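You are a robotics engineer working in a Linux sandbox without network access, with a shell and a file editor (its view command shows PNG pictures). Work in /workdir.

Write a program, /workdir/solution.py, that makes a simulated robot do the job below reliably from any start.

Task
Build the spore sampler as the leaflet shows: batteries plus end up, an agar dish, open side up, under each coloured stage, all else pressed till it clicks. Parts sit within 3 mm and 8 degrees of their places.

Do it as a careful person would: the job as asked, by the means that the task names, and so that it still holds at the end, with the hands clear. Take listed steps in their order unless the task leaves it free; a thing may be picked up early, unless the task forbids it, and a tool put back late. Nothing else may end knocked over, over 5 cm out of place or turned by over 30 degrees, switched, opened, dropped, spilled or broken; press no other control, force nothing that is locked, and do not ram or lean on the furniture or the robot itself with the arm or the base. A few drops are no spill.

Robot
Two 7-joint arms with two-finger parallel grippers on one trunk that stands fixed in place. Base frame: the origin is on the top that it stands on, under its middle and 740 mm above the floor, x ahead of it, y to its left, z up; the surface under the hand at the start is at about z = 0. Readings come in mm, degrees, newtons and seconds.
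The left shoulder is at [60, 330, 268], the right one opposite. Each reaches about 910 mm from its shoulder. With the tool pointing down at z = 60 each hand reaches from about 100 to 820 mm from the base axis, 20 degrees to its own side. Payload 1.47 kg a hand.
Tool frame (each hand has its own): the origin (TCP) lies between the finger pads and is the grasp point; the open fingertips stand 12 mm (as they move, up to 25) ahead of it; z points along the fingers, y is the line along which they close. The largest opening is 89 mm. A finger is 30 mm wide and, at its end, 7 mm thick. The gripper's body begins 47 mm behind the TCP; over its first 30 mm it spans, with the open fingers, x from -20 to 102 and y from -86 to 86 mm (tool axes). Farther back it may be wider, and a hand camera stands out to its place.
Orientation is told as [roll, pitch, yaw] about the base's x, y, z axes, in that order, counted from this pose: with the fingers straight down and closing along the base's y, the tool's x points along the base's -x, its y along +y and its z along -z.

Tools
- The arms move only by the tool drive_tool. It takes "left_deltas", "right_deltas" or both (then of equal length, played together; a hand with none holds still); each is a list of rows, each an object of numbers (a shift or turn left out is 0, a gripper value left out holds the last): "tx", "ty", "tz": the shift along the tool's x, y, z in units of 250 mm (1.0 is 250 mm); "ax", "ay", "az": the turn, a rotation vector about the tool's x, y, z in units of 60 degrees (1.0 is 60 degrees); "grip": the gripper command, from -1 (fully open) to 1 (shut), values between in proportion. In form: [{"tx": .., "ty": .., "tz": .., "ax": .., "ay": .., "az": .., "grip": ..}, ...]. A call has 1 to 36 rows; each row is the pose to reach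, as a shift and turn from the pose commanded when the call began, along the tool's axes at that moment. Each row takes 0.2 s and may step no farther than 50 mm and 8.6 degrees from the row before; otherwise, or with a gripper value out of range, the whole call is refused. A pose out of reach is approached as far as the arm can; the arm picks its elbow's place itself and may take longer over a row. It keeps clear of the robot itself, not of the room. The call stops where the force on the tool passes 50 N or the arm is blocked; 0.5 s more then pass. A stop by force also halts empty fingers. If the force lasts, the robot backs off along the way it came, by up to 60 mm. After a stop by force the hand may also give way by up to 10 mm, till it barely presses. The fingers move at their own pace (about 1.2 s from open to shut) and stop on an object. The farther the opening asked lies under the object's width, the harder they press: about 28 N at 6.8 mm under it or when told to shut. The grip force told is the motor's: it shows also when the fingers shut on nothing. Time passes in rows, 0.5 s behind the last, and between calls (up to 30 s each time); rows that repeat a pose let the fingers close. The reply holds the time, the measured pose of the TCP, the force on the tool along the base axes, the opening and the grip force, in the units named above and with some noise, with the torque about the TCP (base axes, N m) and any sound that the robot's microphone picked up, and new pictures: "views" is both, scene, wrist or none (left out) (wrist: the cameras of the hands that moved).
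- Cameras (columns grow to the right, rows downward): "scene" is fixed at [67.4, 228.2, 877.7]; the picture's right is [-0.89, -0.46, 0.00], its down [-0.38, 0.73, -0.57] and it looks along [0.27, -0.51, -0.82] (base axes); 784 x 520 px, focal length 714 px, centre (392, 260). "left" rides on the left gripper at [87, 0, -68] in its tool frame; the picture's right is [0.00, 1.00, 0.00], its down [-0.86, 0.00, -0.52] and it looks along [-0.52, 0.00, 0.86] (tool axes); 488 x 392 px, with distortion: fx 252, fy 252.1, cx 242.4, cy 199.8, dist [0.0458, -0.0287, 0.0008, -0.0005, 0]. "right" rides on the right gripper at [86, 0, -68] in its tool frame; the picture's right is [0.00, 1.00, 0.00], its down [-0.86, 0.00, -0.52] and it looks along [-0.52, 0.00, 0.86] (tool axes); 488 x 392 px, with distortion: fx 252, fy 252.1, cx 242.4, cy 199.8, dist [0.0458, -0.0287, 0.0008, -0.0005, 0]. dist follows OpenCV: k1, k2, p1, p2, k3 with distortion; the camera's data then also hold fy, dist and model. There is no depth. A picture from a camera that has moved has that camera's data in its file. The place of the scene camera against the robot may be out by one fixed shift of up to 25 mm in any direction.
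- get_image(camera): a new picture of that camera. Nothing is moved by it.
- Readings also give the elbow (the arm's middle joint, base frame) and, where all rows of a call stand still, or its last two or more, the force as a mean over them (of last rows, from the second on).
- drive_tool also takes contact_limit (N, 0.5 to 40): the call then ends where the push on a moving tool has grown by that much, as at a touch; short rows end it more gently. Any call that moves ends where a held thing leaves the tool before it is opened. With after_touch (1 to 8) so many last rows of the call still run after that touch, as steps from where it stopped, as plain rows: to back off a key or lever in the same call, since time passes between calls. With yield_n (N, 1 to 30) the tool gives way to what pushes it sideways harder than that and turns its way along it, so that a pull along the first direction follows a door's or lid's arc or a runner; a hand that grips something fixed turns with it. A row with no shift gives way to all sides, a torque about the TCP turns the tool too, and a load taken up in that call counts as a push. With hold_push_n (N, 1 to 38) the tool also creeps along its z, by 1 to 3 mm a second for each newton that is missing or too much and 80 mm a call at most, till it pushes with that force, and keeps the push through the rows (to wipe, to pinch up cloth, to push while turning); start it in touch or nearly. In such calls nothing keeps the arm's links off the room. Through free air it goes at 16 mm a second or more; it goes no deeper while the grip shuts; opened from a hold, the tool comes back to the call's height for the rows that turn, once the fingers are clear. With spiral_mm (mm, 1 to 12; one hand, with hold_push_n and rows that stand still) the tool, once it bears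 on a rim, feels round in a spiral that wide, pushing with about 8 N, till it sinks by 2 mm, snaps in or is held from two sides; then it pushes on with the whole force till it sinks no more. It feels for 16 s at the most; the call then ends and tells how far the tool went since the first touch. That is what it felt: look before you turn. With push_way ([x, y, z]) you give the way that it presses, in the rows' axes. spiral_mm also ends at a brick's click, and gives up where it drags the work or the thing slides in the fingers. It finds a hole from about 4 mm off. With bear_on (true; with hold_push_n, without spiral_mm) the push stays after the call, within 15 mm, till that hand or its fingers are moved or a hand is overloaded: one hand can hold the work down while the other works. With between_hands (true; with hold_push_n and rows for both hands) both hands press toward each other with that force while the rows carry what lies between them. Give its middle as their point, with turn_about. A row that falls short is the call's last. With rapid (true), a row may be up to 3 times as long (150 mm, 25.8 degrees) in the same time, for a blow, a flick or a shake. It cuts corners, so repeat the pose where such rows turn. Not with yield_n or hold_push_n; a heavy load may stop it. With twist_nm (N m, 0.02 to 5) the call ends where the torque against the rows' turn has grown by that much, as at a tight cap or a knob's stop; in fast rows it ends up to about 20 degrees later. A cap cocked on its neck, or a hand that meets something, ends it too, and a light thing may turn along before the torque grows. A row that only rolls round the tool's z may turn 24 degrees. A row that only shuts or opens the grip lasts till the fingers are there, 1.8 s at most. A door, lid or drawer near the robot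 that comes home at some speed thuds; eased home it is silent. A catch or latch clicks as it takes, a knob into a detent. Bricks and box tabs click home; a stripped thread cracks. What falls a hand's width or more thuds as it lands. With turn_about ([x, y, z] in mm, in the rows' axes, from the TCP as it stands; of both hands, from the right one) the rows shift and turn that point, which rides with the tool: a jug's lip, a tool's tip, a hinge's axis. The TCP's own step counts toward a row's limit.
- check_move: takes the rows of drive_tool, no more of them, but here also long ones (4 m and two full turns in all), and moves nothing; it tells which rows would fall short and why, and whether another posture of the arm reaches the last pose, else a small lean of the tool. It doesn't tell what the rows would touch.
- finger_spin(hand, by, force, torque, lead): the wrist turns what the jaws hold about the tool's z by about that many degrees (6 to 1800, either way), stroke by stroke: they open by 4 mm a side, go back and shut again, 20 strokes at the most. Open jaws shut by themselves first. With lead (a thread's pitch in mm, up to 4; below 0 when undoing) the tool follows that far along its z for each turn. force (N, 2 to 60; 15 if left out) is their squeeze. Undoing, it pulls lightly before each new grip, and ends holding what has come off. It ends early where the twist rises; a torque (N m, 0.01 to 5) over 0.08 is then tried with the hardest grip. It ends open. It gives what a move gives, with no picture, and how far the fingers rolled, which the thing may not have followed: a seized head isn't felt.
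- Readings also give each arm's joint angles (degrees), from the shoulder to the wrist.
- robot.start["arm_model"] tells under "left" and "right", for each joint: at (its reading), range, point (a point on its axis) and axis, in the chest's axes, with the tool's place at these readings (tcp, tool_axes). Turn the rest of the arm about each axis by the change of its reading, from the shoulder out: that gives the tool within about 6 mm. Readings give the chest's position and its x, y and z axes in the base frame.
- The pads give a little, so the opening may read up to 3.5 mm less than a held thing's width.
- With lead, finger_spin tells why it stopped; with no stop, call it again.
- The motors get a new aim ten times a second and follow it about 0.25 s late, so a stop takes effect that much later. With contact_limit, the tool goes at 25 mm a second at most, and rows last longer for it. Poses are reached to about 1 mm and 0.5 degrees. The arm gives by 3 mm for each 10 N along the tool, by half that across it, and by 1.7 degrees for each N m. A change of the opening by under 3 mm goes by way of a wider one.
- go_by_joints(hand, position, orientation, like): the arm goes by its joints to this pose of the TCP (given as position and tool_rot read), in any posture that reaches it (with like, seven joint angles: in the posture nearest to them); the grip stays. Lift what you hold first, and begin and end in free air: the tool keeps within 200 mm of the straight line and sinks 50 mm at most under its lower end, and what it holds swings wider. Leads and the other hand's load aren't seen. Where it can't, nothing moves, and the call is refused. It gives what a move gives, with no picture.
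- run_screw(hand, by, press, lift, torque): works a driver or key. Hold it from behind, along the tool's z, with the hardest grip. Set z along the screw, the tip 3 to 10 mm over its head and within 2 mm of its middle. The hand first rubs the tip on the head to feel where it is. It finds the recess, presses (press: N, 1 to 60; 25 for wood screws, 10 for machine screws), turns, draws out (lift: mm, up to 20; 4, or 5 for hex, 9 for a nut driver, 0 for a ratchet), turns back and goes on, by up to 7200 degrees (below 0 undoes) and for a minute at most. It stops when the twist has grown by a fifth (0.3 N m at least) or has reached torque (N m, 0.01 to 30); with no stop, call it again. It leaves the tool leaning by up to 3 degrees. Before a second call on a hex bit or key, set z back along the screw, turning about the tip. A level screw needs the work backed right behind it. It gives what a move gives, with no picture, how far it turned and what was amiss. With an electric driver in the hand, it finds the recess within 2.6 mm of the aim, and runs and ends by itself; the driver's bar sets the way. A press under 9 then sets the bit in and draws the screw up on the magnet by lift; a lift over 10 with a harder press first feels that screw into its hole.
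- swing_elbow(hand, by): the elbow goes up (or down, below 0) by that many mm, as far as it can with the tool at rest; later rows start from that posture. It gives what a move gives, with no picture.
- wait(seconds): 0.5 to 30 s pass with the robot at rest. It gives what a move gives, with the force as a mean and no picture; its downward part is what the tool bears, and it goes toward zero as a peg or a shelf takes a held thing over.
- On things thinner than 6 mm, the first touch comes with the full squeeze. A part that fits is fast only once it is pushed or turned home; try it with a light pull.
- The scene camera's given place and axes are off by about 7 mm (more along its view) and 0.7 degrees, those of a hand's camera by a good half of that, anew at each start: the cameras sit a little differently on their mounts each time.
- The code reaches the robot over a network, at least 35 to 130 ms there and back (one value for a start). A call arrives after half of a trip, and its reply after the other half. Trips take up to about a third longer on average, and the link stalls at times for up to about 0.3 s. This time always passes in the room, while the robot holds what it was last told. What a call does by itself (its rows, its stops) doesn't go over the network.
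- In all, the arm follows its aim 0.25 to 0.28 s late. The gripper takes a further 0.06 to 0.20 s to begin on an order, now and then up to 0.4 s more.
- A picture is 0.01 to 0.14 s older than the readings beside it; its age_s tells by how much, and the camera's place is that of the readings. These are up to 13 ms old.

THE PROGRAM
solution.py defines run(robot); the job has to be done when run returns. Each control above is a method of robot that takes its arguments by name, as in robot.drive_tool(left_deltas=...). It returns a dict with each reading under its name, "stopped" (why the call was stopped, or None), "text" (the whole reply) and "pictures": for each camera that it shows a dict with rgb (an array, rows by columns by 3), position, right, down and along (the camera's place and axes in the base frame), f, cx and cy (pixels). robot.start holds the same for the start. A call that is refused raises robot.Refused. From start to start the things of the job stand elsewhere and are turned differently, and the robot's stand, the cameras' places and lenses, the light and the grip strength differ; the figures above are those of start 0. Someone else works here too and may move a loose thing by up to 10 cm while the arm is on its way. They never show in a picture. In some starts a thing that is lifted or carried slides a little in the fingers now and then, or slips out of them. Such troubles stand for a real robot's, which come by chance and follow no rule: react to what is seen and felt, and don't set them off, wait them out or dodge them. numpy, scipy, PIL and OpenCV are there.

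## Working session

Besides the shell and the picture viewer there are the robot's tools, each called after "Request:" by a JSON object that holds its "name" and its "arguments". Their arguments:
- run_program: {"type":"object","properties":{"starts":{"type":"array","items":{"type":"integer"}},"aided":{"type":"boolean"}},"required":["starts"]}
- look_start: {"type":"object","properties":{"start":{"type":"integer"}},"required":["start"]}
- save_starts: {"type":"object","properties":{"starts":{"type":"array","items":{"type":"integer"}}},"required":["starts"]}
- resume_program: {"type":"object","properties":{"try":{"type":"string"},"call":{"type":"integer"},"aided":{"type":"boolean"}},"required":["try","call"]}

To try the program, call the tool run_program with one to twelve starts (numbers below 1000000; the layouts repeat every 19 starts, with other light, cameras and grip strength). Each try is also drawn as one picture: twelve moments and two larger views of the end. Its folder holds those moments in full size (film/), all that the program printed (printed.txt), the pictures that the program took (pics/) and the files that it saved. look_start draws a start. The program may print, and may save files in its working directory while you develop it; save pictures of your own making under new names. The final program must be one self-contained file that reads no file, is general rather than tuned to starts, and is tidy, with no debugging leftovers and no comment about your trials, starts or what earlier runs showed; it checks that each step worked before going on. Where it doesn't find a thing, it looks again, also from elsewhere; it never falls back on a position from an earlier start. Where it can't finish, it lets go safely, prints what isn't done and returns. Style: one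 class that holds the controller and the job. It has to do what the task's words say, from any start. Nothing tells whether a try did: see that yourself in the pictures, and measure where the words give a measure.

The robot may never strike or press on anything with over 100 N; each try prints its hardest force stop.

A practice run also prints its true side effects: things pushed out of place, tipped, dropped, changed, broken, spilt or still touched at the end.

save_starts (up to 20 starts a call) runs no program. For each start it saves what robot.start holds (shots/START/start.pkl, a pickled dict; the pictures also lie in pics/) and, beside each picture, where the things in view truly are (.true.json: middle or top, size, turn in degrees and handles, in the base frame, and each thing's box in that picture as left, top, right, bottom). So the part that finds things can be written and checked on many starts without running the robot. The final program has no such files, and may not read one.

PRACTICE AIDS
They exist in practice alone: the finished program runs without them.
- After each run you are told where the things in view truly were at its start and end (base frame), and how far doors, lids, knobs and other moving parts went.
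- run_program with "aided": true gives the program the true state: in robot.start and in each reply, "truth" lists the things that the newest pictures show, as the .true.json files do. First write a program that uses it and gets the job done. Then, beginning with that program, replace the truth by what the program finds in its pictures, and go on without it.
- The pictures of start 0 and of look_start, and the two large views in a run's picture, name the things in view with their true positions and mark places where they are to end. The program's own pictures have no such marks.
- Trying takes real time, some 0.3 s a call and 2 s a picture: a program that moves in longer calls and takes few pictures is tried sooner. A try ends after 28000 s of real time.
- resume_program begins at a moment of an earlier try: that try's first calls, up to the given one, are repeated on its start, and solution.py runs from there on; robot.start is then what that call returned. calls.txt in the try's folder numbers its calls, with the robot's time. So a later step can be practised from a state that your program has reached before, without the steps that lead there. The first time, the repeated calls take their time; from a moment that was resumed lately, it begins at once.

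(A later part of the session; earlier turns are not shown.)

```bash
cd /workdir; cat src/10_head.py src/15_geom.py src/17_shapes.py src/18_kit.py src/20_motion.py
```

```text
"""Builds the spore sampler of the leaflet with a two-armed robot.

The hand cameras map the table and are calibrated on the sampler's base. Each part
is then located by fitting its edges, gripped, measured in the fingers, lowered on
its seat by touch and checked. Lengths are in mm, angles in degrees, forces in N.
"""
from collections import Counter
from itertools import product
from types import SimpleNamespace as Record

import cv2
import numpy as np
from scipy.spatial.transform import Rotation

# ---------------------------------------------------------------------- the robot
HANDS = ("left", "right")
OTHER = {"left": "right", "right": "left"}
SIDE = {"left": 1, "right": -1}
UP = np.array([0.0, 0.0, 1.0])
TOOL_DOWN = np.diag([-1.0, 1.0, -1.0])
FULL_OPENING = 88.8
CAMERA_PLACE = np.array([87.0, 0.0, -68.0])
CAMERA_PITCH = 31.2
CAMERA_AXIS = np.array([-0.518, 0.0, 0.855])
PARK = np.array([-40.0, 760.0, 380.0])
STAND = [  # x, y, half length, half width, rounding, bottom, top
    (0, 0, 0, 0, 50, 0, 60), (-10, 0, 85, 20, 7, 55, 102), (-15, 0, 15, 0, 24, 95, 900),
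    (60, 330, 0, 0, 63, 0, 20), (60, -330, 0, 0, 63, 0, 20),
    (60, 330, 0, 0, 57, 0, 320), (60, -330, 0, 0, 57, 0, 320)]


def unit(v):
    v = np.asarray(v, float)
    return v / (np.linalg.norm(v, axis=-1, keepdims=True) + 1e-12)


def turn(axis, degrees):
    """Rotation matrices about a unit axis, for one angle or an array of them."""
    x, y, z = axis
    k = np.array([[0, -z, y], [z, 0, -x], [-y, x, 0]], float)
    a = np.radians(degrees)[..., None, None]
    return np.eye(3) + np.sin(a) * k + (1 - np.cos(a)) * (k @ k)


def spin(vector):
    """Rotation matrix of a rotation vector in degrees."""
    return turn(unit(vector), np.linalg.norm(vector))


def turn_between(a, b):
    """Rotation vector, in degrees, that takes the axes a to the axes b."""
    return Rotation.from_matrix(b @ np.swapaxes(a, -1, -2)).as_rotvec(degrees=True)


def angle(a, b):
    return np.degrees(np.arccos(np.clip(np.sum(unit(a) * unit(b), -1), -1, 1)))


def heading(v):
    return np.degrees(np.arctan2(v[..., 1], v[..., 0]))


def swing(a, b):
    """The smallest rotation that takes the direction a to the direction b."""
    axis = np.cross(a, b)
    return turn(unit(axis) if np.linalg.norm(axis) > 1e-9 else (0, 1, 0), angle(a, b))


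def tool_axes(yaw, pitch=0.0):
    return turn(UP, yaw) @ turn((0, 1, 0), pitch) @ TOOL_DOWN


def park_pose(hand):
    return PARK * (1, SIDE[hand], 1), tool_axes(SIDE[hand] * 180)


def fingertip(opening):
    """How far the fingertips stand ahead of the TCP: they swing on 55 mm links."""
    return np.sqrt(55 ** 2 - (opening / 2 - 8.9) ** 2) - 30.0


def block(x, y, a, b, r, bottom, top, yaw=0.0, lean=0.0):
    """An obstacle: a rectangle of half sizes a, b, grown by r; it may lean along x."""
    return np.array([[x, y, a, b, r, bottom, top, np.radians(yaw), lean]], float)


def gaps(points, blocks):
    """Distance of each point to the nearest of the blocks; negative inside one."""
    x, y, a, b, r, bottom, top, yaw, lean = blocks.T.astype(np.float32)
    p = np.asarray(points, np.float32)
    z = p[..., 2:3]
    dx, dy = p[..., 0:1] - x - lean * z, p[..., 1:2] - y
    u = np.abs(dx * np.cos(yaw) + dy * np.sin(yaw)) - a
    v = np.abs(dy * np.cos(yaw) - dx * np.sin(yaw)) - b
    side = np.sqrt(np.maximum(u, 0) ** 2 + np.maximum(v, 0) ** 2) + np.minimum(np.maximum(u, v), 0) - r
    height = np.maximum(z - top, bottom - z)
    outside = np.sqrt(np.maximum(side, 0) ** 2 + np.maximum(height, 0) ** 2)
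    return (outside + np.minimum(np.maximum(side, height), 0)).min(-1, initial=999)


def grown(blocks, by):
    return blocks + (0, 0, 0, 0, by, 0, by, 0, 0)


def hoop(r, z, x=0.0, y=0.0):
    """Points along a level circle, each followed by its tangent."""
    a = np.linspace(0, 2 * np.pi, int(np.clip(2 * r, 12, 36)), endpoint=False)
    return np.c_[x + r * np.cos(a), y + r * np.sin(a), z + 0 * a, -np.sin(a), np.cos(a), 0 * a]


def stroke(a, b):
    """Points along a straight edge, each followed by its tangent."""
    along = np.subtract(b, a)
    length = np.sqrt(along @ along)
    count = min(max(int(length / 4), 2), 24)
    points = a + np.outer(np.arange(count) + 0.5, along / count)
    return np.hstack([points, np.tile(along / length, (count, 1))])


def outline(a, b, z, x=0.0):
    corners = [(x + a, b, z), (x - a, b, z), (x - a, -b, z), (x + a, -b, z)]
    return np.vstack([stroke(corners[i - 1], corners[i]) for i in range(4)])


def patch(xs, ys, zs):
    return np.stack(np.meshgrid(xs, ys, zs), -1).reshape(-1, 3).astype(float)


def turned(name, section, **more):
    """A round part from its section: radius, height and the colour that begins there."""
    corners = np.array([row[:2] for row in section], float)
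    inside = np.zeros((400, 160), np.uint8)
    cv2.fillPoly(inside, [np.rint(4 * corners + (0, 32)).astype(np.int32)], 1)
    field = (cv2.distanceTransform(1 - inside, cv2.DIST_L2, 3)
             - cv2.distanceTransform(inside, cv2.DIST_L2, 3)) / 4

    def distance(p):
        rows = (4 * p[..., 2] + 32.5).astype(int).clip(0, 399)
        return field[rows, np.minimum(4 * np.hypot(p[..., 0], p[..., 1]) + 0.5, 159).astype(int)]

    paint, walls = {}, []
    for a, b, row in zip(corners, corners[1:], section):
        if b[1] - a[1] > 3:
            walls.append((a, b))
        for r, z in stroke(a, b)[::2, :2] if len(row) > 2 else ():
            paint[row[2]] = np.vstack([paint.get(row[2], np.zeros((0, 3))), hoop(r, z)[::3, :3]])
    radius, height = corners.max(0)
    edges = np.vstack([hoop(r, z) for r, z in corners if r > 0])
    return Record(**dict(name=name, edges=edges, hull=edges[:, :3], walls=walls, paint=paint,
                         distance=distance, height=height, top=height, radius=radius, tiers=[]) | more)


def boxy(name, a, b, height, bevel=(0, 0), **more):
    """A box of half sizes a and b."""
    solid = block(0, 0, a, b, 0, 0, height)
    posts = [stroke((x, y, 0), (x, y, height)) for x in (-a, a) for y in (-b, b)]
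    edges = np.vstack([outline(a, b, 0.5), outline(a - bevel[0], b - bevel[1], height), *posts])
    return Record(**dict(name=name, edges=edges, hull=patch((-a, a), (-b, b), (0, height)), walls=[],
                         paint={}, distance=lambda p: gaps(p, solid), height=height, top=height,
                         radius=0, tiers=[]) | more)


def thing_at(shape, place, axes):
    """A thing with the middle of its foot at this place."""
    return Record(shape=shape, place=np.array(place, float), axes=axes, tag=object(),
                  hand=None, seated=False, inspected=False)


def middle(thing):
    return thing.place + thing.axes[:, 2] * thing.shape.height / 2


def tilt(thing):
    return angle(thing.axes[:, 2], UP)


def lowest(thing):
    return thing.place[2] + (thing.shape.hull @ thing.axes[2]).min()


def among(thing, others):
    """Whether one of the others is of the same kind and at about the same place."""
    return any(other.shape is thing.shape and np.linalg.norm(middle(other) - middle(thing)) < 12
               for other in others)


def blocks_of(thing):
    """Upright blocks that enclose a thing."""
    shape, axes = thing.shape, thing.axes
    if shape.tiers and tilt(thing) < 5:
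        z = thing.place[2]
        return np.vstack([block(*(thing.place + x * axes[:, 0])[:2], a, b, r, z, z + top, heading(axes[:, 0]))
                          for x, a, b, r, top in shape.tiers])
    yaw = heading(axes[:, 2 if shape.radius else np.abs(axes[2]).argmin()])
    points = (thing.place + shape.hull @ axes.T) @ turn(UP, yaw)
    low, high = points.min(0), points.max(0)
    half = (high - low)[:2] / 2
    r = min(shape.radius * abs(axes[2, 2]), *half)
    return block(*(turn(UP, yaw) @ (low + high))[:2] / 2, *(half - r), r, low[2], high[2], yaw)


def finger_boxes(opening):
    """The corners of the fingers' ends, shanks and links, in the tool's axes."""
    tip, y = fingertip(opening), opening / 2
    steps = [(0, 7, 0), (0, 9, 12), (0, 16, 42), (-10, 46, 72)]
    levels = [patch((-15.5, 15.5), (y + inner, y + outer), tip - back) for inner, outer, back in steps]
    boxes = [np.vstack(pair) for pair in zip(levels, levels[1:])]
    return boxes + [box * (1, -1, 1) for box in boxes]


def hand_balls(opening):
    """Balls that enclose the hand at this opening: x, y, z in the tool's axes, and radius."""
    tip, y = fingertip(opening), opening / 2
    knuckle = (0, np.interp(opening, (0, 26, 56, 89), (42, 54, 66, 76)),
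               np.interp(opening, (0, 26, 56, 89), (-42, -43, -52, -66)))
    rods = [((-14, y + 1, tip - 1), (14, y + 1, tip - 1), 1, 5),
            ((-14, y + 6, tip - 1), (14, y + 6, tip - 1), 1, 5),
            ((-11, y + 4, tip - 10), (11, y + 4, tip - 10), 4, 3),
            ((-8, y + 7, tip - 22), (8, y + 7, tip - 22), 7.5, 2),
            ((-8, y + 8, tip - 36), (8, y + 8, tip - 36), 8.5, 2),
            ((0, y + 17, tip - 48), knuckle, 12, 3), (knuckle, (0, 42, -95), 12, 3),
            ((0, 12, -67), (0, 36, -67), 22, 2), ((0, 16, -108), (0, 16, -108), 36, 1)]
    rods += [(np.multiply(a, (1, -1, 1)), np.multiply(b, (1, -1, 1)), r, n) for a, b, r, n in rods]
    rods += [((-39, 0, -92), (-39, 0, -110), 21, 2), ((91, 0, -80), (50, 0, -112), 23, 3),
             ((0, 0, -150), (0, 0, -270), 43, 4)]
    return np.vstack([np.c_[np.linspace(a, b, n), np.full(n, r)] for a, b, r, n in rods])


def changed(thing, **fields):
    return Record(**vars(thing) | fields)


def displaced(thing, shift, twist=np.eye(3)):
    """The thing, turned about its middle and shifted."""
    centre = middle(thing)
    return changed(thing, place=centre + shift + twist @ (thing.place - centre), axes=twist @ thing.axes)


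def in_axes(thing, origin, axes):
    return changed(thing, place=(thing.place - origin) @ axes, axes=axes.T @ thing.axes)


def from_axes(thing, origin, axes):
    return changed(thing, place=origin + axes @ thing.place, axes=axes @ thing.axes)


# ---------------------------------------------------------------------- the kit
COLOURS = {  # hue, its tolerance, least and most saturation, least and most brightness
    "purple": (295, 45, 0.3, 1, 0.1, 1), "blue": (218, 18, 0.5, 1, 0.1, 1),
    "green": (115, 42, 0.4, 1, 0.1, 1), "yellow": (51, 12, 0.55, 1, 0.2, 1),
    "red": (2, 13, 0.55, 1, 0.15, 1), "orange": (20, 7, 0.58, 1, 0.2, 1),
    "amber": (33, 7, 0.66, 1, 0.2, 1), "moss": (110, 55, 0.15, 0.8, 0.05, 0.6),
    "warm": (31, 10, 0.2, 1, 0.2, 1), "wood": (35, 10, 0.24, 0.66, 0.25, 1), "grey": (0, 180, 0, 0.33, 0.25, 1),
    "black": (0, 180, 0, 0.4, 0, 0.45), "dyed": (215, 175, 0.45, 1, 0.1, 1)}
STAGES = ("purple", "blue", "green", "yellow", "red")

# sign: what a thing is sought by: a colour, and the height and half sizes of its clearest outline.
SHAPES = {
    colour: turned(
        colour + " stage",
        [(0, 19, colour), (24.8, 19), (24.8, 0.3), (27.9, 0.7, colour), (27.9, 21.8, colour),
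         (24.2, 22.3), (24.2, 26.3), (21, 26.3), (20.6, 22.4, colour), (0, 22.4)],
        sign=(colour, 22, 28, 28), tiers=[(0, 0, 0, 28, 22), (0, 0, 0, 24.5, 26.8)],
        grips=[(56, 4, 22)], lead=5, clicks=True, top=22.4)
    for colour in STAGES}
SHAPES.update(
    dish=turned(
        "agar dish",
        [(0, 0, "grey"), (19.4, 0), (19.6, 15), (17.9, 15), (18, 8.7, "warm"), (0, 8.7)],
        sign=("amber", 15, 19, 19), grips=[(39, 7, 15), (39, 2.5, 15)], lead=5, clicks=False),
    cap=turned(
        "dust cap",
        [(0, 12, "orange"), (10.4, 12), (10.4, 0.3), (13.4, 0.6, "orange"), (13.3, 15.7, "orange"),
         (0, 15.7)],
        sign=("orange", 16, 13.4, 13.4), grips=[(27, 3.5, 16)], lead=12, clicks=True),
    battery=turned(
        "battery",
        [(0, 0.8), (12.8, 0.8, "moss"), (12.9, 33.8), (12.8, 47.6, "grey"), (3.5, 48), (3.4, 49.8),
         (0, 49.8)],
        sign=("grey", 48, 12.8, 12.8), grips=[(26, 40, 47.6), (26, 12, 47.6)], lead=35, clicks=False),
    meter=turned(
        "flow meter",
        [(0, 1.2), (4.7, 1.2, "black"), (4.9, 13.2), (9.3, 13.2, "black"), (9.3, 23),
         (9.2, 67.6, "black"), (9.2, 74.8, "black"), (0, 74.8)],
        sign=("black", 75, 9.2, 9.2), grips=[(18.6, 50, 75), (18.6, 28, 75)], lead=13, clicks=True),
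    cone=turned(
        "inlet cone",
        [(7.3, 25, "grey"), (24.8, 10), (24.8, 0), (27.9, 0), (27.9, 11.9, "grey"), (9.9, 26.9),
         (9.7, 39.6), (7.3, 40)],
        sign=("grey", 12, 28, 28), tiers=[(0, 0, 0, r, top) for r, top in
                                           ((28, 16), (23, 21), (17, 27), (10, 40))],
        grips=[(20, 28.3, 40), (56, 2.5, 12)], lead=5, clicks=True),
    cover=boxy(
        "battery cover", 21.4, 38.5, 21.2, bevel=(0.1, 0.65), sign=("black", 22, 21.8, 38.6),
        grips=[(43, 4, 21.6), (77, 4, 21.6)], lead=5, clicks=True,
        paint={"black": patch((-18, 0, 18), np.linspace(-35, 35, 6), (0, 21.6))}))
BASE = boxy(
    "base", 100, 50, 46, sign=("grey", 50, 22.5, 22.5),
    tiers=[(0, 100, 50, 0, 46), (66, 18, 35, 0, 50.5), (-5, 0, 0, 24.5, 51)],
    edges=np.vstack([outline(100, 50, 46.2), hoop(13.5, 45.4, 66, 16), hoop(13.5, 45.4, 66, -16),
                     hoop(5.35, 45.4, -74)]),
    paint={"grey": patch(np.linspace(-92, 40, 9), (-42, -30, 30, 42), 46)})
BOARD = boxy("board", 170, 317, 9, edges=outline(170, 317, 9))
LEAFLET = boxy("leaflet", 0.5, 210, 297, paint={"near busy": patch(-1, np.arange(-200, 201, 10), (20, 50, 80, 110))})

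# The leaflet's steps: the part, and the place of its foot in the base's axes.
STEPS = [("battery", (66, 16, 12)), ("battery", (66, -16, 12)), ("cover", (66, 0, 46)),
         *[(kind, (-5, 0, 46 + 22 * i)) for i, colour in enumerate(STAGES) for kind in ("dish", colour)],
         ("cone", (-5, 0, 156)), ("cap", (-5, 0, 184.3)), ("meter", (-74, 0, 33))]
COUNTS = Counter(kind for kind, _ in STEPS)
CELL, MAP_CORNER, MAP_SIZE = 3.0, (-30.0, -900.0), (260, 600)
MAP_SPOTS = MAP_CORNER + CELL * np.stack(np.meshgrid(*map(np.arange, MAP_SIZE)), -1)
SURE = 0.4
RANGE = 330


def cell_of(points):
    """Column and row on the table's maps."""
    return np.rint((points[..., :2] - MAP_CORNER) / CELL).astype(int).T.tolist()


HOVER, CRUISE, RELEASE, PINCH = 80, 98, 9, 6
STEP, GIVE = 1.08, 0.15  # the finest step of the arm; how far it gives outward per newton of push
ATTEMPTS = 16
GRIP_SLACK = [3, 0.7, 3, 1.5, 6, 1.5]
ROUND = ((-100, 0), (100, 0), (35, 25), (-155, 30), (-35, 0), (155, 0))
LEANS = ((15, 5), (30, 10), (30, 0), (45, 10), (45, 0), (45, -4), (60, 0), (60, 10),
         (70, 10), (88, 10))


class SporeSampler:
    """The controller and the job."""

    def __init__(self, robot):
        self.robot = robot
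        self.state = robot.start
        self.chest = np.array(robot.start["chest position"], float)
        self.arms = {hand: self.arm_model(hand) for hand in HANDS}
        self.parked = {hand: self.arm_blocks(hand, self.inverse(hand, *park_pose(hand))[0]) for hand in HANDS}
        self.aim = {hand: self.pose(hand) for hand in HANDS}
        self.mount = {hand: np.zeros(6) for hand in HANDS}
        self.held = dict.fromkeys(HANDS)
        self.clicks = self.unclicked = 0
        self.fixtures = np.vstack([block(*row) for row in STAND])
        self.cloths = self.fixtures[:0]
        self.board = self.base = self.seat = None
        self.parts, self.failures, self.phantoms, self.doubted = [], [], [], []
        self.active = None

    # ------------------------------------------------------------------ kinematics
    def arm_model(self, hand):
        """The arm's joints in the base frame, with all of them at zero."""
        model = self.robot.start["arm_model"][hand]
        points = np.array(model["point"] + [model["tcp"]], float) + self.chest
        axes = np.vstack([unit(model["axis"]), model["tool_axes"]])
        for i, reading in enumerate(model["at"]):
            back = turn(axes[i], -reading)
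            points[i + 1:] = points[i] + (points[i + 1:] - points[i]) @ back.T
            axes[i + 1:] = axes[i + 1:] @ back.T
        return Record(shoulder=points[0], links=np.diff(points, axis=0), axes=axes[:7],
                      tool=axes[7:].T, limits=np.array(model["range"], float))

    def forward(self, hand, q):
        """Joint points (the TCP last), joint axes and tool axes for rows of angles."""
        arm = self.arms[hand]
        axes, points = [], [np.tile(arm.shoulder, (len(q), 1))]
        frame = np.tile(np.eye(3), (len(q), 1, 1))
        for i in range(7):
            axes.append(frame @ arm.axes[i])
            frame = frame @ turn(arm.axes[i], q[:, i])
            points.append(points[-1] + frame @ arm.links[i])
        return np.stack(points, 1), np.stack(axes, 1), frame @ arm.tool

    def inverse(self, hand, positions, axes):
        """Elbow-up joint angles for tool poses, and how far each keeps from a limit."""
        arm = self.arms[hand]
        positions, axes = np.reshape(positions, (-1, 3)), np.reshape(axes, (-1, 3, 3))
        out = positions - 200 * axes[:, :, 2] - arm.shoulder
        bearing = np.degrees(np.arctan2(out[:, 1], out[:, 0]))
        yaw = np.degrees(np.arctan2(-axes[:, 0, 1], axes[:, 1, 1]))
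        q = np.tile([0.0, 0, 0, 110, 0, 70, 0], (len(out), 1))
        q[:, 0], q[:, 6] = bearing * arm.axes[0, 2], (bearing - yaw + 180) * arm.axes[6, 2]
        moved = [0, 1, 3, 4, 5, 6]
        for _ in range(16):
            points, joints, tool = self.forward(hand, q)
            miss = np.hstack([positions - points[:, 7], 200 * np.radians(turn_between(tool, axes))])
            if np.abs(miss).max() < 0.1:
                break
            j = np.dstack([np.cross(joints, points[:, 7:] - points[:, :7]), 200 * joints])[:, moved]
            step = np.linalg.solve(j @ j.transpose(0, 2, 1) + 60 * np.eye(6), j @ miss[..., None])
            step = np.degrees(step[..., 0])
            q[:, moved] += step * np.minimum(1, 25 / np.abs(step).max(1, keepdims=True).clip(1e-9))
        q[:, [0, 4, 6]] = (q[:, [0, 4, 6]] + 180) % 360 - 180
        room = np.minimum(q - arm.limits[:, 0], arm.limits[:, 1] - q).min(1)
        room = np.minimum(room, np.minimum(q[:, 3] - 24, np.abs(q[:, 5]) - 4))
        return q, np.where(np.abs(miss).max(1) < 0.5, room, -99)

    # ------------------------------------------------------------------ readings
    def pose(self, hand):
        axes = Rotation.from_euler("xyz", self.state[hand + "_tool_rot"], degrees=True).as_matrix()
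        return np.array(self.state[hand + "_position"], float), axes @ TOOL_DOWN

    def joints(self, hand):
        return np.array(self.state[hand + "_joint angles"], float)

    def opening(self, hand):
        return self.state[hand + "_gripper_width"]

    def force(self, hand):
        return np.array(self.state[hand + "_wrist_force"], float)

    def load(self, hand):
        """The force on the tool and the torque on it in N mm, read at rest."""
        self.take(self.robot.wait(seconds=1))
        return np.array([self.force(hand), 1000 * np.array(self.state[hand + "_torque"])])

    def listen(self, reply):
        """Keep count of the joints that are yet to click, or have come undone."""
        heard = str(reply.get("heard"))
        self.clicks += heard.count("snap")
        self.unclicked = max(self.unclicked + heard.count("pop") - heard.count("snap"), 0)
        return reply

    def take(self, reply):
        self.state = self.listen(reply)
        return reply["stopped"]

    # ------------------------------------------------------------------ moves
    def drive(self, hand, position, axes=None, pace=40.0, opening=None, rest=0, **options):
        """A straight move of the tool, pace mm to a row. Returns why it stopped, if it did."""
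        start, frame = self.aim[hand]
        axes = frame if axes is None else axes
        shift, twist = (position - start) @ frame, turn_between(frame, axes) @ frame
        count = int(np.ceil(max(np.linalg.norm(shift) / pace, np.linalg.norm(twist) / 7, 1)))
        count = min(count, 36 - rest)
        rows = []
        for i in [*range(1, count + 1)] + [count] * rest:
            values = np.r_[shift / 250, twist / 60] * i / count
            rows.append(dict(zip(("tx", "ty", "tz", "ax", "ay", "az"), values.tolist())))
            if opening is not None:
                rows[-1]["grip"] = float(np.clip(1 - 2 * opening / FULL_OPENING, -1, 1))
        stopped = self.take(self.robot.drive_tool(**{hand + "_deltas": rows}, **options))
        short = np.linalg.norm(self.pose(hand)[0] - position) > 12
        self.aim[hand] = self.pose(hand) if stopped or short else (np.array(position, float), axes)
        return stopped or ("fell short" if short else None)

    def shift(self, hand, by, **options):
        return self.drive(hand, self.aim[hand][0] + by, **options)

    def set_opening(self, hand, opening):
        return self.shift(hand, 0, opening=opening)

    def rise(self, hand, level):
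        """Lift the empty hand to this height, also if it first loses touch with something."""
        goal = np.r_[self.aim[hand][0][:2], level]
        if self.drive(hand, goal, pace=15):
            self.drive(hand, goal, pace=15)

    def step(self, hand, position, axes):
        """A short move by the joints, which strays less to the side than rows do."""
        return self.go(hand, position, axes, self.joints(hand))

    def go(self, hand, position, axes, q):
        """A straight move of the joints. Returns why it failed, if it did.

        It is made in legs that bow so little that the arm picks no way of its own.
        """
        a, between, b = self.forward(hand, np.linspace(self.joints(hand), q, 3))[0][:, 7]
        bow = between - (a + b) / 2
        legs = 1 + int(np.sqrt(max(np.linalg.norm(bow) / 150, -bow[2] / 35)))
        stops = np.linspace(self.joints(hand), q, legs + 1)[1:]
        points, _, frames = self.forward(hand, stops)
        points[-1, 7], frames[-1] = position, axes
        for point, frame, like in zip(points[:, 7], frames, stops):
            angles = Rotation.from_matrix(frame @ TOOL_DOWN).as_euler("xyz", degrees=True)
            try:
                stopped = self.take(self.robot.go_by_joints(
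                    hand=hand, position=point.tolist(), orientation=angles.tolist(), like=like.tolist()))
            except self.robot.Refused as refusal:
                return str(refusal)
            self.aim[hand] = self.pose(hand) if stopped else (point, frame)
            if stopped:
                return stopped
        return None
```

```bash
cd /workdir; cat src/60_job.py
```

```text
    # ------------------------------------------------------------------ gripping
    def pick_up(self, part, plan):
        """Grip a part as planned and lift it. Tells whether it is in the hand."""
        hand, position, axes = plan.hand, plan.way.position, plan.way.axes
        self.use(hand)
        self.set_opening(hand, plan.opening)
        if not self.travel(hand, position + HOVER * UP, axes):
            self.failures.append((hand, position, axes))
            return False
        above = max((part.place + part.shape.hull @ part.axes.T)[:, 2]) + 38 - position[2]
        for height in HOVER, np.clip(above, 20, HOVER - 10):
            if height < HOVER:
                self.drive(hand, position + height * UP, axes)
            seen = self.confirm(part, self.snap(hand))
            if not seen:
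                return False
            axes = seen.axes @ part.axes.T @ axes
            position, part = seen.place - axes @ plan.hold.place, seen
        stopped = (self.align(hand, position + height * UP, axes)
                   or self.shift(hand, -height * UP, pace=5, contact_limit=4))
        reached = np.linalg.norm(self.pose(hand)[0] - position) < 3
        if reached and self.grip(hand, part, plan.hold.width):
            self.sight_grip(hand)
            self.shift(hand, HOVER * UP, pace=20)
            return self.holding(hand)
        self.failures.append((hand, position, axes))
        self.set_opening(hand, plan.opening)
        self.rise(hand, position[2] + HOVER)
        if reached or stopped not in (None, "fell short"):
            self.lose(part)
        return False

    def align(self, hand, position, axes):
        """Go to a pose by touch, and make up for what the arm misses it by. Returns why it stopped."""
        stopped = self.drive(hand, position, axes, pace=5, contact_limit=5)
        for _ in range(2):
            miss = position - self.pose(hand)[0]
            if not stopped and 0.4 < np.linalg.norm(miss[:2]) < 5:
                self.shift(hand, miss)
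        return stopped

    def grip(self, hand, part, width):
        """Shut the fingers. Tells whether they stopped on a thing of this width."""
        self.set_opening(hand, 0)
        if not width - 4.5 < self.opening(hand) < width + 2:
            return False
        held = changed(in_axes(part, *self.pose(hand)), hand=hand, width=width)
        self.held[hand] = displaced(held, middle(held) * (0, -1, 0))
        self.forget(part)
        return True

    def in_fingers(self, hand):
        return self.opening(hand) > self.held[hand].width - 6

    def holding(self, hand):
        """Whether the part is still in the fingers. If it isn't, it is sought."""
        if self.in_fingers(hand):
            return True
        place = self.in_room(hand).place
        self.held[hand] = None
        self.rise(hand, self.pose(hand)[0][2] + 40)
        self.seek(place)
        return False

    # ------------------------------------------------------------------ placing
    def bring(self, hand, target, foot):
        """Bring the held part just over the target, by sight. Returns the target as it was seen."""
        width = self.held[hand].width
        ways = self.ways(hand, self.held[hand], target, (width, width + RELEASE), -1.5)
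        if not ways:
            return None
        way = ways[0]
        if not self.travel(hand, way.position + HOVER * UP, way.axes):
            if self.holding(hand):
                self.failures.append((hand, way.position, way.axes))
            return None
        spun = target.axes.T @ way.axes @ self.held[hand].axes
        for first in True, False:
            if not self.holding(hand):
                return None
            view = self.snap(hand)
            self.sight_held(hand, view)
            if foot and first:
                if not self.sight_seat(view, target):
                    return None
                target = self.seat_for(target, foot)
            axes = target.axes @ spun @ self.held[hand].axes.T
            position = target.place - axes @ self.held[hand].place
            if self.align(hand, position + (target.shape.lead + 6) * UP, axes):
                self.back_off(hand)
                return None
        return changed(target, axes=target.axes @ spun) if self.holding(hand) else None

    def back_off(self, hand):
        if self.holding(hand):
            self.shift(hand, (self.held[hand].shape.lead + 25) * UP, pace=5)
            self.holding(hand)

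    def height_over(self, hand, target):
        return self.in_room(hand).place[2] - target.place[2]

    def lower(self, hand, target):
        """Lower the held part by touch on the base or the board. Tells whether it got there."""
        height, clicks = 2.5 if target.seated and target.shape.clicks else -3, self.clicks
        self.shift(hand, 0, rest=2)
        tare = self.force(hand)
        for limit in 3, 4, 5:
            self.shift(hand, (height - self.height_over(hand, target)) * UP, pace=1.5, contact_limit=limit)
            self.shift(hand, 0, rest=2)
            if limit == 4 and self.in_fingers(hand) and 3.5 < self.height_over(hand, target) < target.shape.lead + 2:
                self.shift(hand, 0, hold_push_n=4, spiral_mm=3, push_way=(-self.aim[hand][1][2]).tolist())
                self.aim[hand] = self.pose(hand)
            if not self.in_fingers(hand):
                return False
            force = self.force(hand) - tare
            if np.linalg.norm(force) > 1.5:
                self.shift(hand, np.clip(force * (0.2, 0.2, 0.3), -2, 2))
            if self.clicks > clicks or self.height_over(hand, target) < (3.5 if height > 0 else 2):
                return True
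        return False

    def lower_on_stack(self, hand, target):
        """Bring the held part to where it can slip into its seat. Tells whether it hangs there freely.

        A gripped part that bore on the stack would lever its lower joints open. So it
        goes by small steps, and moves away from where it touches.
        """
        axes, tare = self.aim[hand][1], self.load(hand)
        foot = axes @ self.held[hand].place
        goal = target.place - foot + (target.shape.lead + 0.3 if target.shape.clicks else 2) * UP
        for _ in range(4):
            for height in STEP * np.arange(1 if target.shape.clicks else 3, -1, -1):
                if self.step(hand, goal + height * UP, axes) or not self.in_fingers(hand):
                    return False
                if self.force(hand)[2] > tare[0, 2] + 2:
                    force, torque = self.load(hand) - tare
                    if force[2] > 1.5:
                        break
            else:
                return True
            self.step(hand, goal + 4 * UP, axes)
            goal += 1.2 * unit(np.cross(torque - np.cross(foot, force), UP))
        return False

    def press(self, hand, limit):
        """Press down by small steps, till all has clicked or the push has grown to the limit.

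        Under the push the arm gives outward. That would lever the stack open, so the steps make up for it.
        """
        position, axes = self.pose(hand)
        inward = unit((self.arms[hand].shoulder - position) * (1, 1, 0))
        tare, push = self.load(hand)[0, 2], 0
        for depth in STEP * np.arange(1, 18):
            if not self.unclicked or push > limit:
                break
            self.step(hand, position - depth * UP + inward * GIVE * (push + 2) * (push > 1.2), axes)
            push = self.force(hand)[2] - tare
        if self.unclicked:
            self.load(hand)
        reached = self.pose(hand)[0][2]
        self.step(hand, position, axes)
        return reached

    def press_home(self, hand, part, limits):
        """Press on a part that lies on its seat, with the fingertips. Tells whether it is in its seat."""
        axes, corner, clicks = self.aim[hand][1], 0, self.clicks
        if angle(axes[:, 2], -UP) < 8:
            axes = swing(axes[:, 2], -UP) @ axes
        else:
            corner = -15 * np.sign(axes[2, 0])
        home = part.place + part.shape.top * UP - axes @ (corner, 0, fingertip(PINCH))
        self.rise(hand, home[2] + 16)
        self.drive(hand, home + 16 * UP, axes, opening=PINCH, rest=3)
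        if self.drive(hand, home + 6 * UP, axes, pace=3, contact_limit=3):
            self.shift(hand, 2 * UP)
        for limit in limits:
            height = self.press(hand, limit) - home[2]
            if not self.unclicked or self.clicks > clicks and height < 3:
                return True
        return -4 < height < 3

    def push_down(self, part, limit):
        """Grip a part on its seat and push it down."""
        for grip in self.grips(part)[:4]:
            hand, position, axes = grip.hand, grip.way.position, grip.way.axes
            self.use(hand)
            self.set_opening(hand, grip.opening)
            if self.travel(hand, position + HOVER * UP, axes):
                reached = not self.align(hand, position, axes)
                if reached:
                    self.set_opening(hand, 0)
                    self.press(hand, limit)
                    self.set_opening(hand, grip.opening)
                self.rise(hand, self.base.place[2] + 250)
                if reached:
                    return

    def mend(self):
        """Close the joints that haven't clicked, or have come undone.

        A joint clicks only if its own part is pushed, and a push may undo the joints
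        under it, the lowest first. So the stack is gone over from above.
        """
        parts = [part for part in self.parts if part.seated and part.shape.clicks]
        stack = sorted((part for part in parts if part.shape.sign[0] != "black"), key=lambda part: part.place[2])
        beside = [part for part in parts if part.shape.sign[0] == "black"]
        sweeps = (stack[:1], 8), (stack[:2], 8), (stack, 12), (beside, 20), (stack, 20)
        for sweep, limit in sweeps:
            for part in sweep[::-1]:
                if self.unclicked:
                    self.push_down(part, limit)

    def put(self, hand, target, foot=None):
        """Put the held part at the target and let it go. Tells whether it is there, as it should be."""
        target = self.bring(hand, target, foot)
        if not target:
            return False
        clicks, heard = target.seated and target.shape.clicks, self.clicks
        self.unclicked += clicks
        lower = self.lower_on_stack if target.seated and self.stack_under(target.place) else self.lower
        if not lower(hand, target):
            self.back_off(hand)
            self.unclicked = max(self.unclicked - clicks, 0)
            return False
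        self.set_opening(hand, self.held[hand].width + RELEASE)
        self.held[hand] = None
        self.remember(target)
        home = not (clicks and self.unclicked) or self.press_home(hand, target, (7, 13, 20))
        self.rise(hand, self.pose(hand)[0][2] + 60)
        if home and (not target.seated or clicks and self.clicks > heard or self.sits(hand, target)):
            return True
        self.unclicked = max(self.unclicked - clicks, 0)
        self.lose(target)
        return False

    def free_spots(self, part, lying=False):
        """Places on the board where the part can stand, or lie, by itself."""
        spots = patch(np.arange(-120, 121, 30), np.arange(-270, 271, 30), BOARD.height)
        spots = self.board.place + spots @ self.board.axes.T
        room = gaps(spots + 5 * UP, np.vstack([self.surroundings(part), self.cloths]))
        cost = np.linalg.norm(spots - part.place, axis=1) / 10 - np.minimum(room, 80)
        yaws = np.arange(0, 360, 90 if lying or not part.shape.radius else 360)
        return [changed(part, place=spots[i] - UP * (part.shape.hull @ axes[2]).min(), axes=axes,
                        hand=None, seated=False, inspected=False)
                for i in np.argsort(cost)[:6] if room[i] > 45
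                for axes in turn(UP, yaws) @ turn((0, 1, 0), 90 * lying)]

    def set_aside(self, hand):
        """Put the held part down on a free spot: standing, lying, or else just as it hangs."""
        for lying in False, True:
            for spot in self.free_spots(self.in_room(hand), lying) if self.held[hand] else ():
                if self.held[hand]:
                    self.put(hand, spot)
        if self.held[hand]:
            part = self.in_room(hand)
            over = self.pose(hand)[0] - middle(part) + 140 * UP
            any(self.travel(hand, spot.place + over, self.aim[hand][1]) for spot in self.free_spots(part))
            self.shift(hand, -self.aim[hand][0][2] * UP, pace=10, contact_limit=3)
            self.set_opening(hand, min(part.width + RELEASE, FULL_OPENING))
            part, self.held[hand] = self.in_room(hand), None
            self.rise(hand, self.pose(hand)[0][2] + HOVER)
            self.seek(middle(part))

    # ------------------------------------------------------------------ the job
    def plan_for(self, part, foot, ahead=True):
        """A plan to take the part to its seat, else to where it can be gripped better."""
        grips = self.grips(part)
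        plan = self.plan_move(grips, [self.seat_for(part, foot)]) or self.plan_move(grips, self.free_spots(part))
        for spot in self.free_spots(part, lying=True) if ahead and not plan and tilt(part) > 45 else ():
            plan = self.plan_move(grips, [spot])
            if plan and self.plan_for(spot, foot, ahead=False):
                break
        return plan

    def loose(self, kind):
        """The loose parts of a kind, the nearest to the seat first."""
        parts = [part for part in self.parts if part.shape is SHAPES[kind] and not part.seated]
        return sorted(parts, key=lambda part: np.linalg.norm(part.place - self.seat))

    def install(self, kind, foot):
        """One step of the leaflet. Tells whether the part ended on its seat."""
        self.failures, self.phantoms, self.doubted = [], [], []
        searches = 0
        for _ in range(ATTEMPTS):
            self.seat = self.base.place + self.base.axes @ foot
            if not self.loose(kind):
                searches, self.phantoms = searches + 1, []
                if searches > 2:
                    return False
                self.seek(self.base.place)
                continue
            for part in self.loose(kind):
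                doubtful = tilt(part) > 1 and not part.inspected
                plan = not doubtful and self.plan_for(part, foot)
                if plan or doubtful:
                    break
            if not plan:
                self.failures = self.failures[not doubtful:]
                self.lose(part)
            elif self.pick_up(part, plan):
                hand = plan.hand
                for _ in range(4 if plan.target.seated else 0):
                    if self.held[hand] and self.put(hand, self.seat_for(part, foot), foot):
                        return True
                if not plan.target.seated:
                    self.put(hand, plan.target)
                self.set_aside(hand)
        return False

    def build(self):
        """Do the leaflet's steps in their order, and say what is left undone."""
        done = unfastened = 0
        if self.survey():
            if self.missing():
                self.seek(self.base.place)
            while done < len(STEPS) and self.install(*STEPS[done]):
                self.mend()
                done, unfastened, self.unclicked = done + 1, unfastened + self.unclicked, 0
        for hand in HANDS:
            self.park(hand)
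        if done < len(STEPS):
            print("Not fitted:", ", ".join(SHAPES[kind].name for kind, _ in STEPS[done:]))
        if unfastened:
            print("Joints that didn't click:", unfastened)
        if done == len(STEPS) and not unfastened:
            print("The spore sampler is built.")


def run(robot):
    SporeSampler(robot).build()
```

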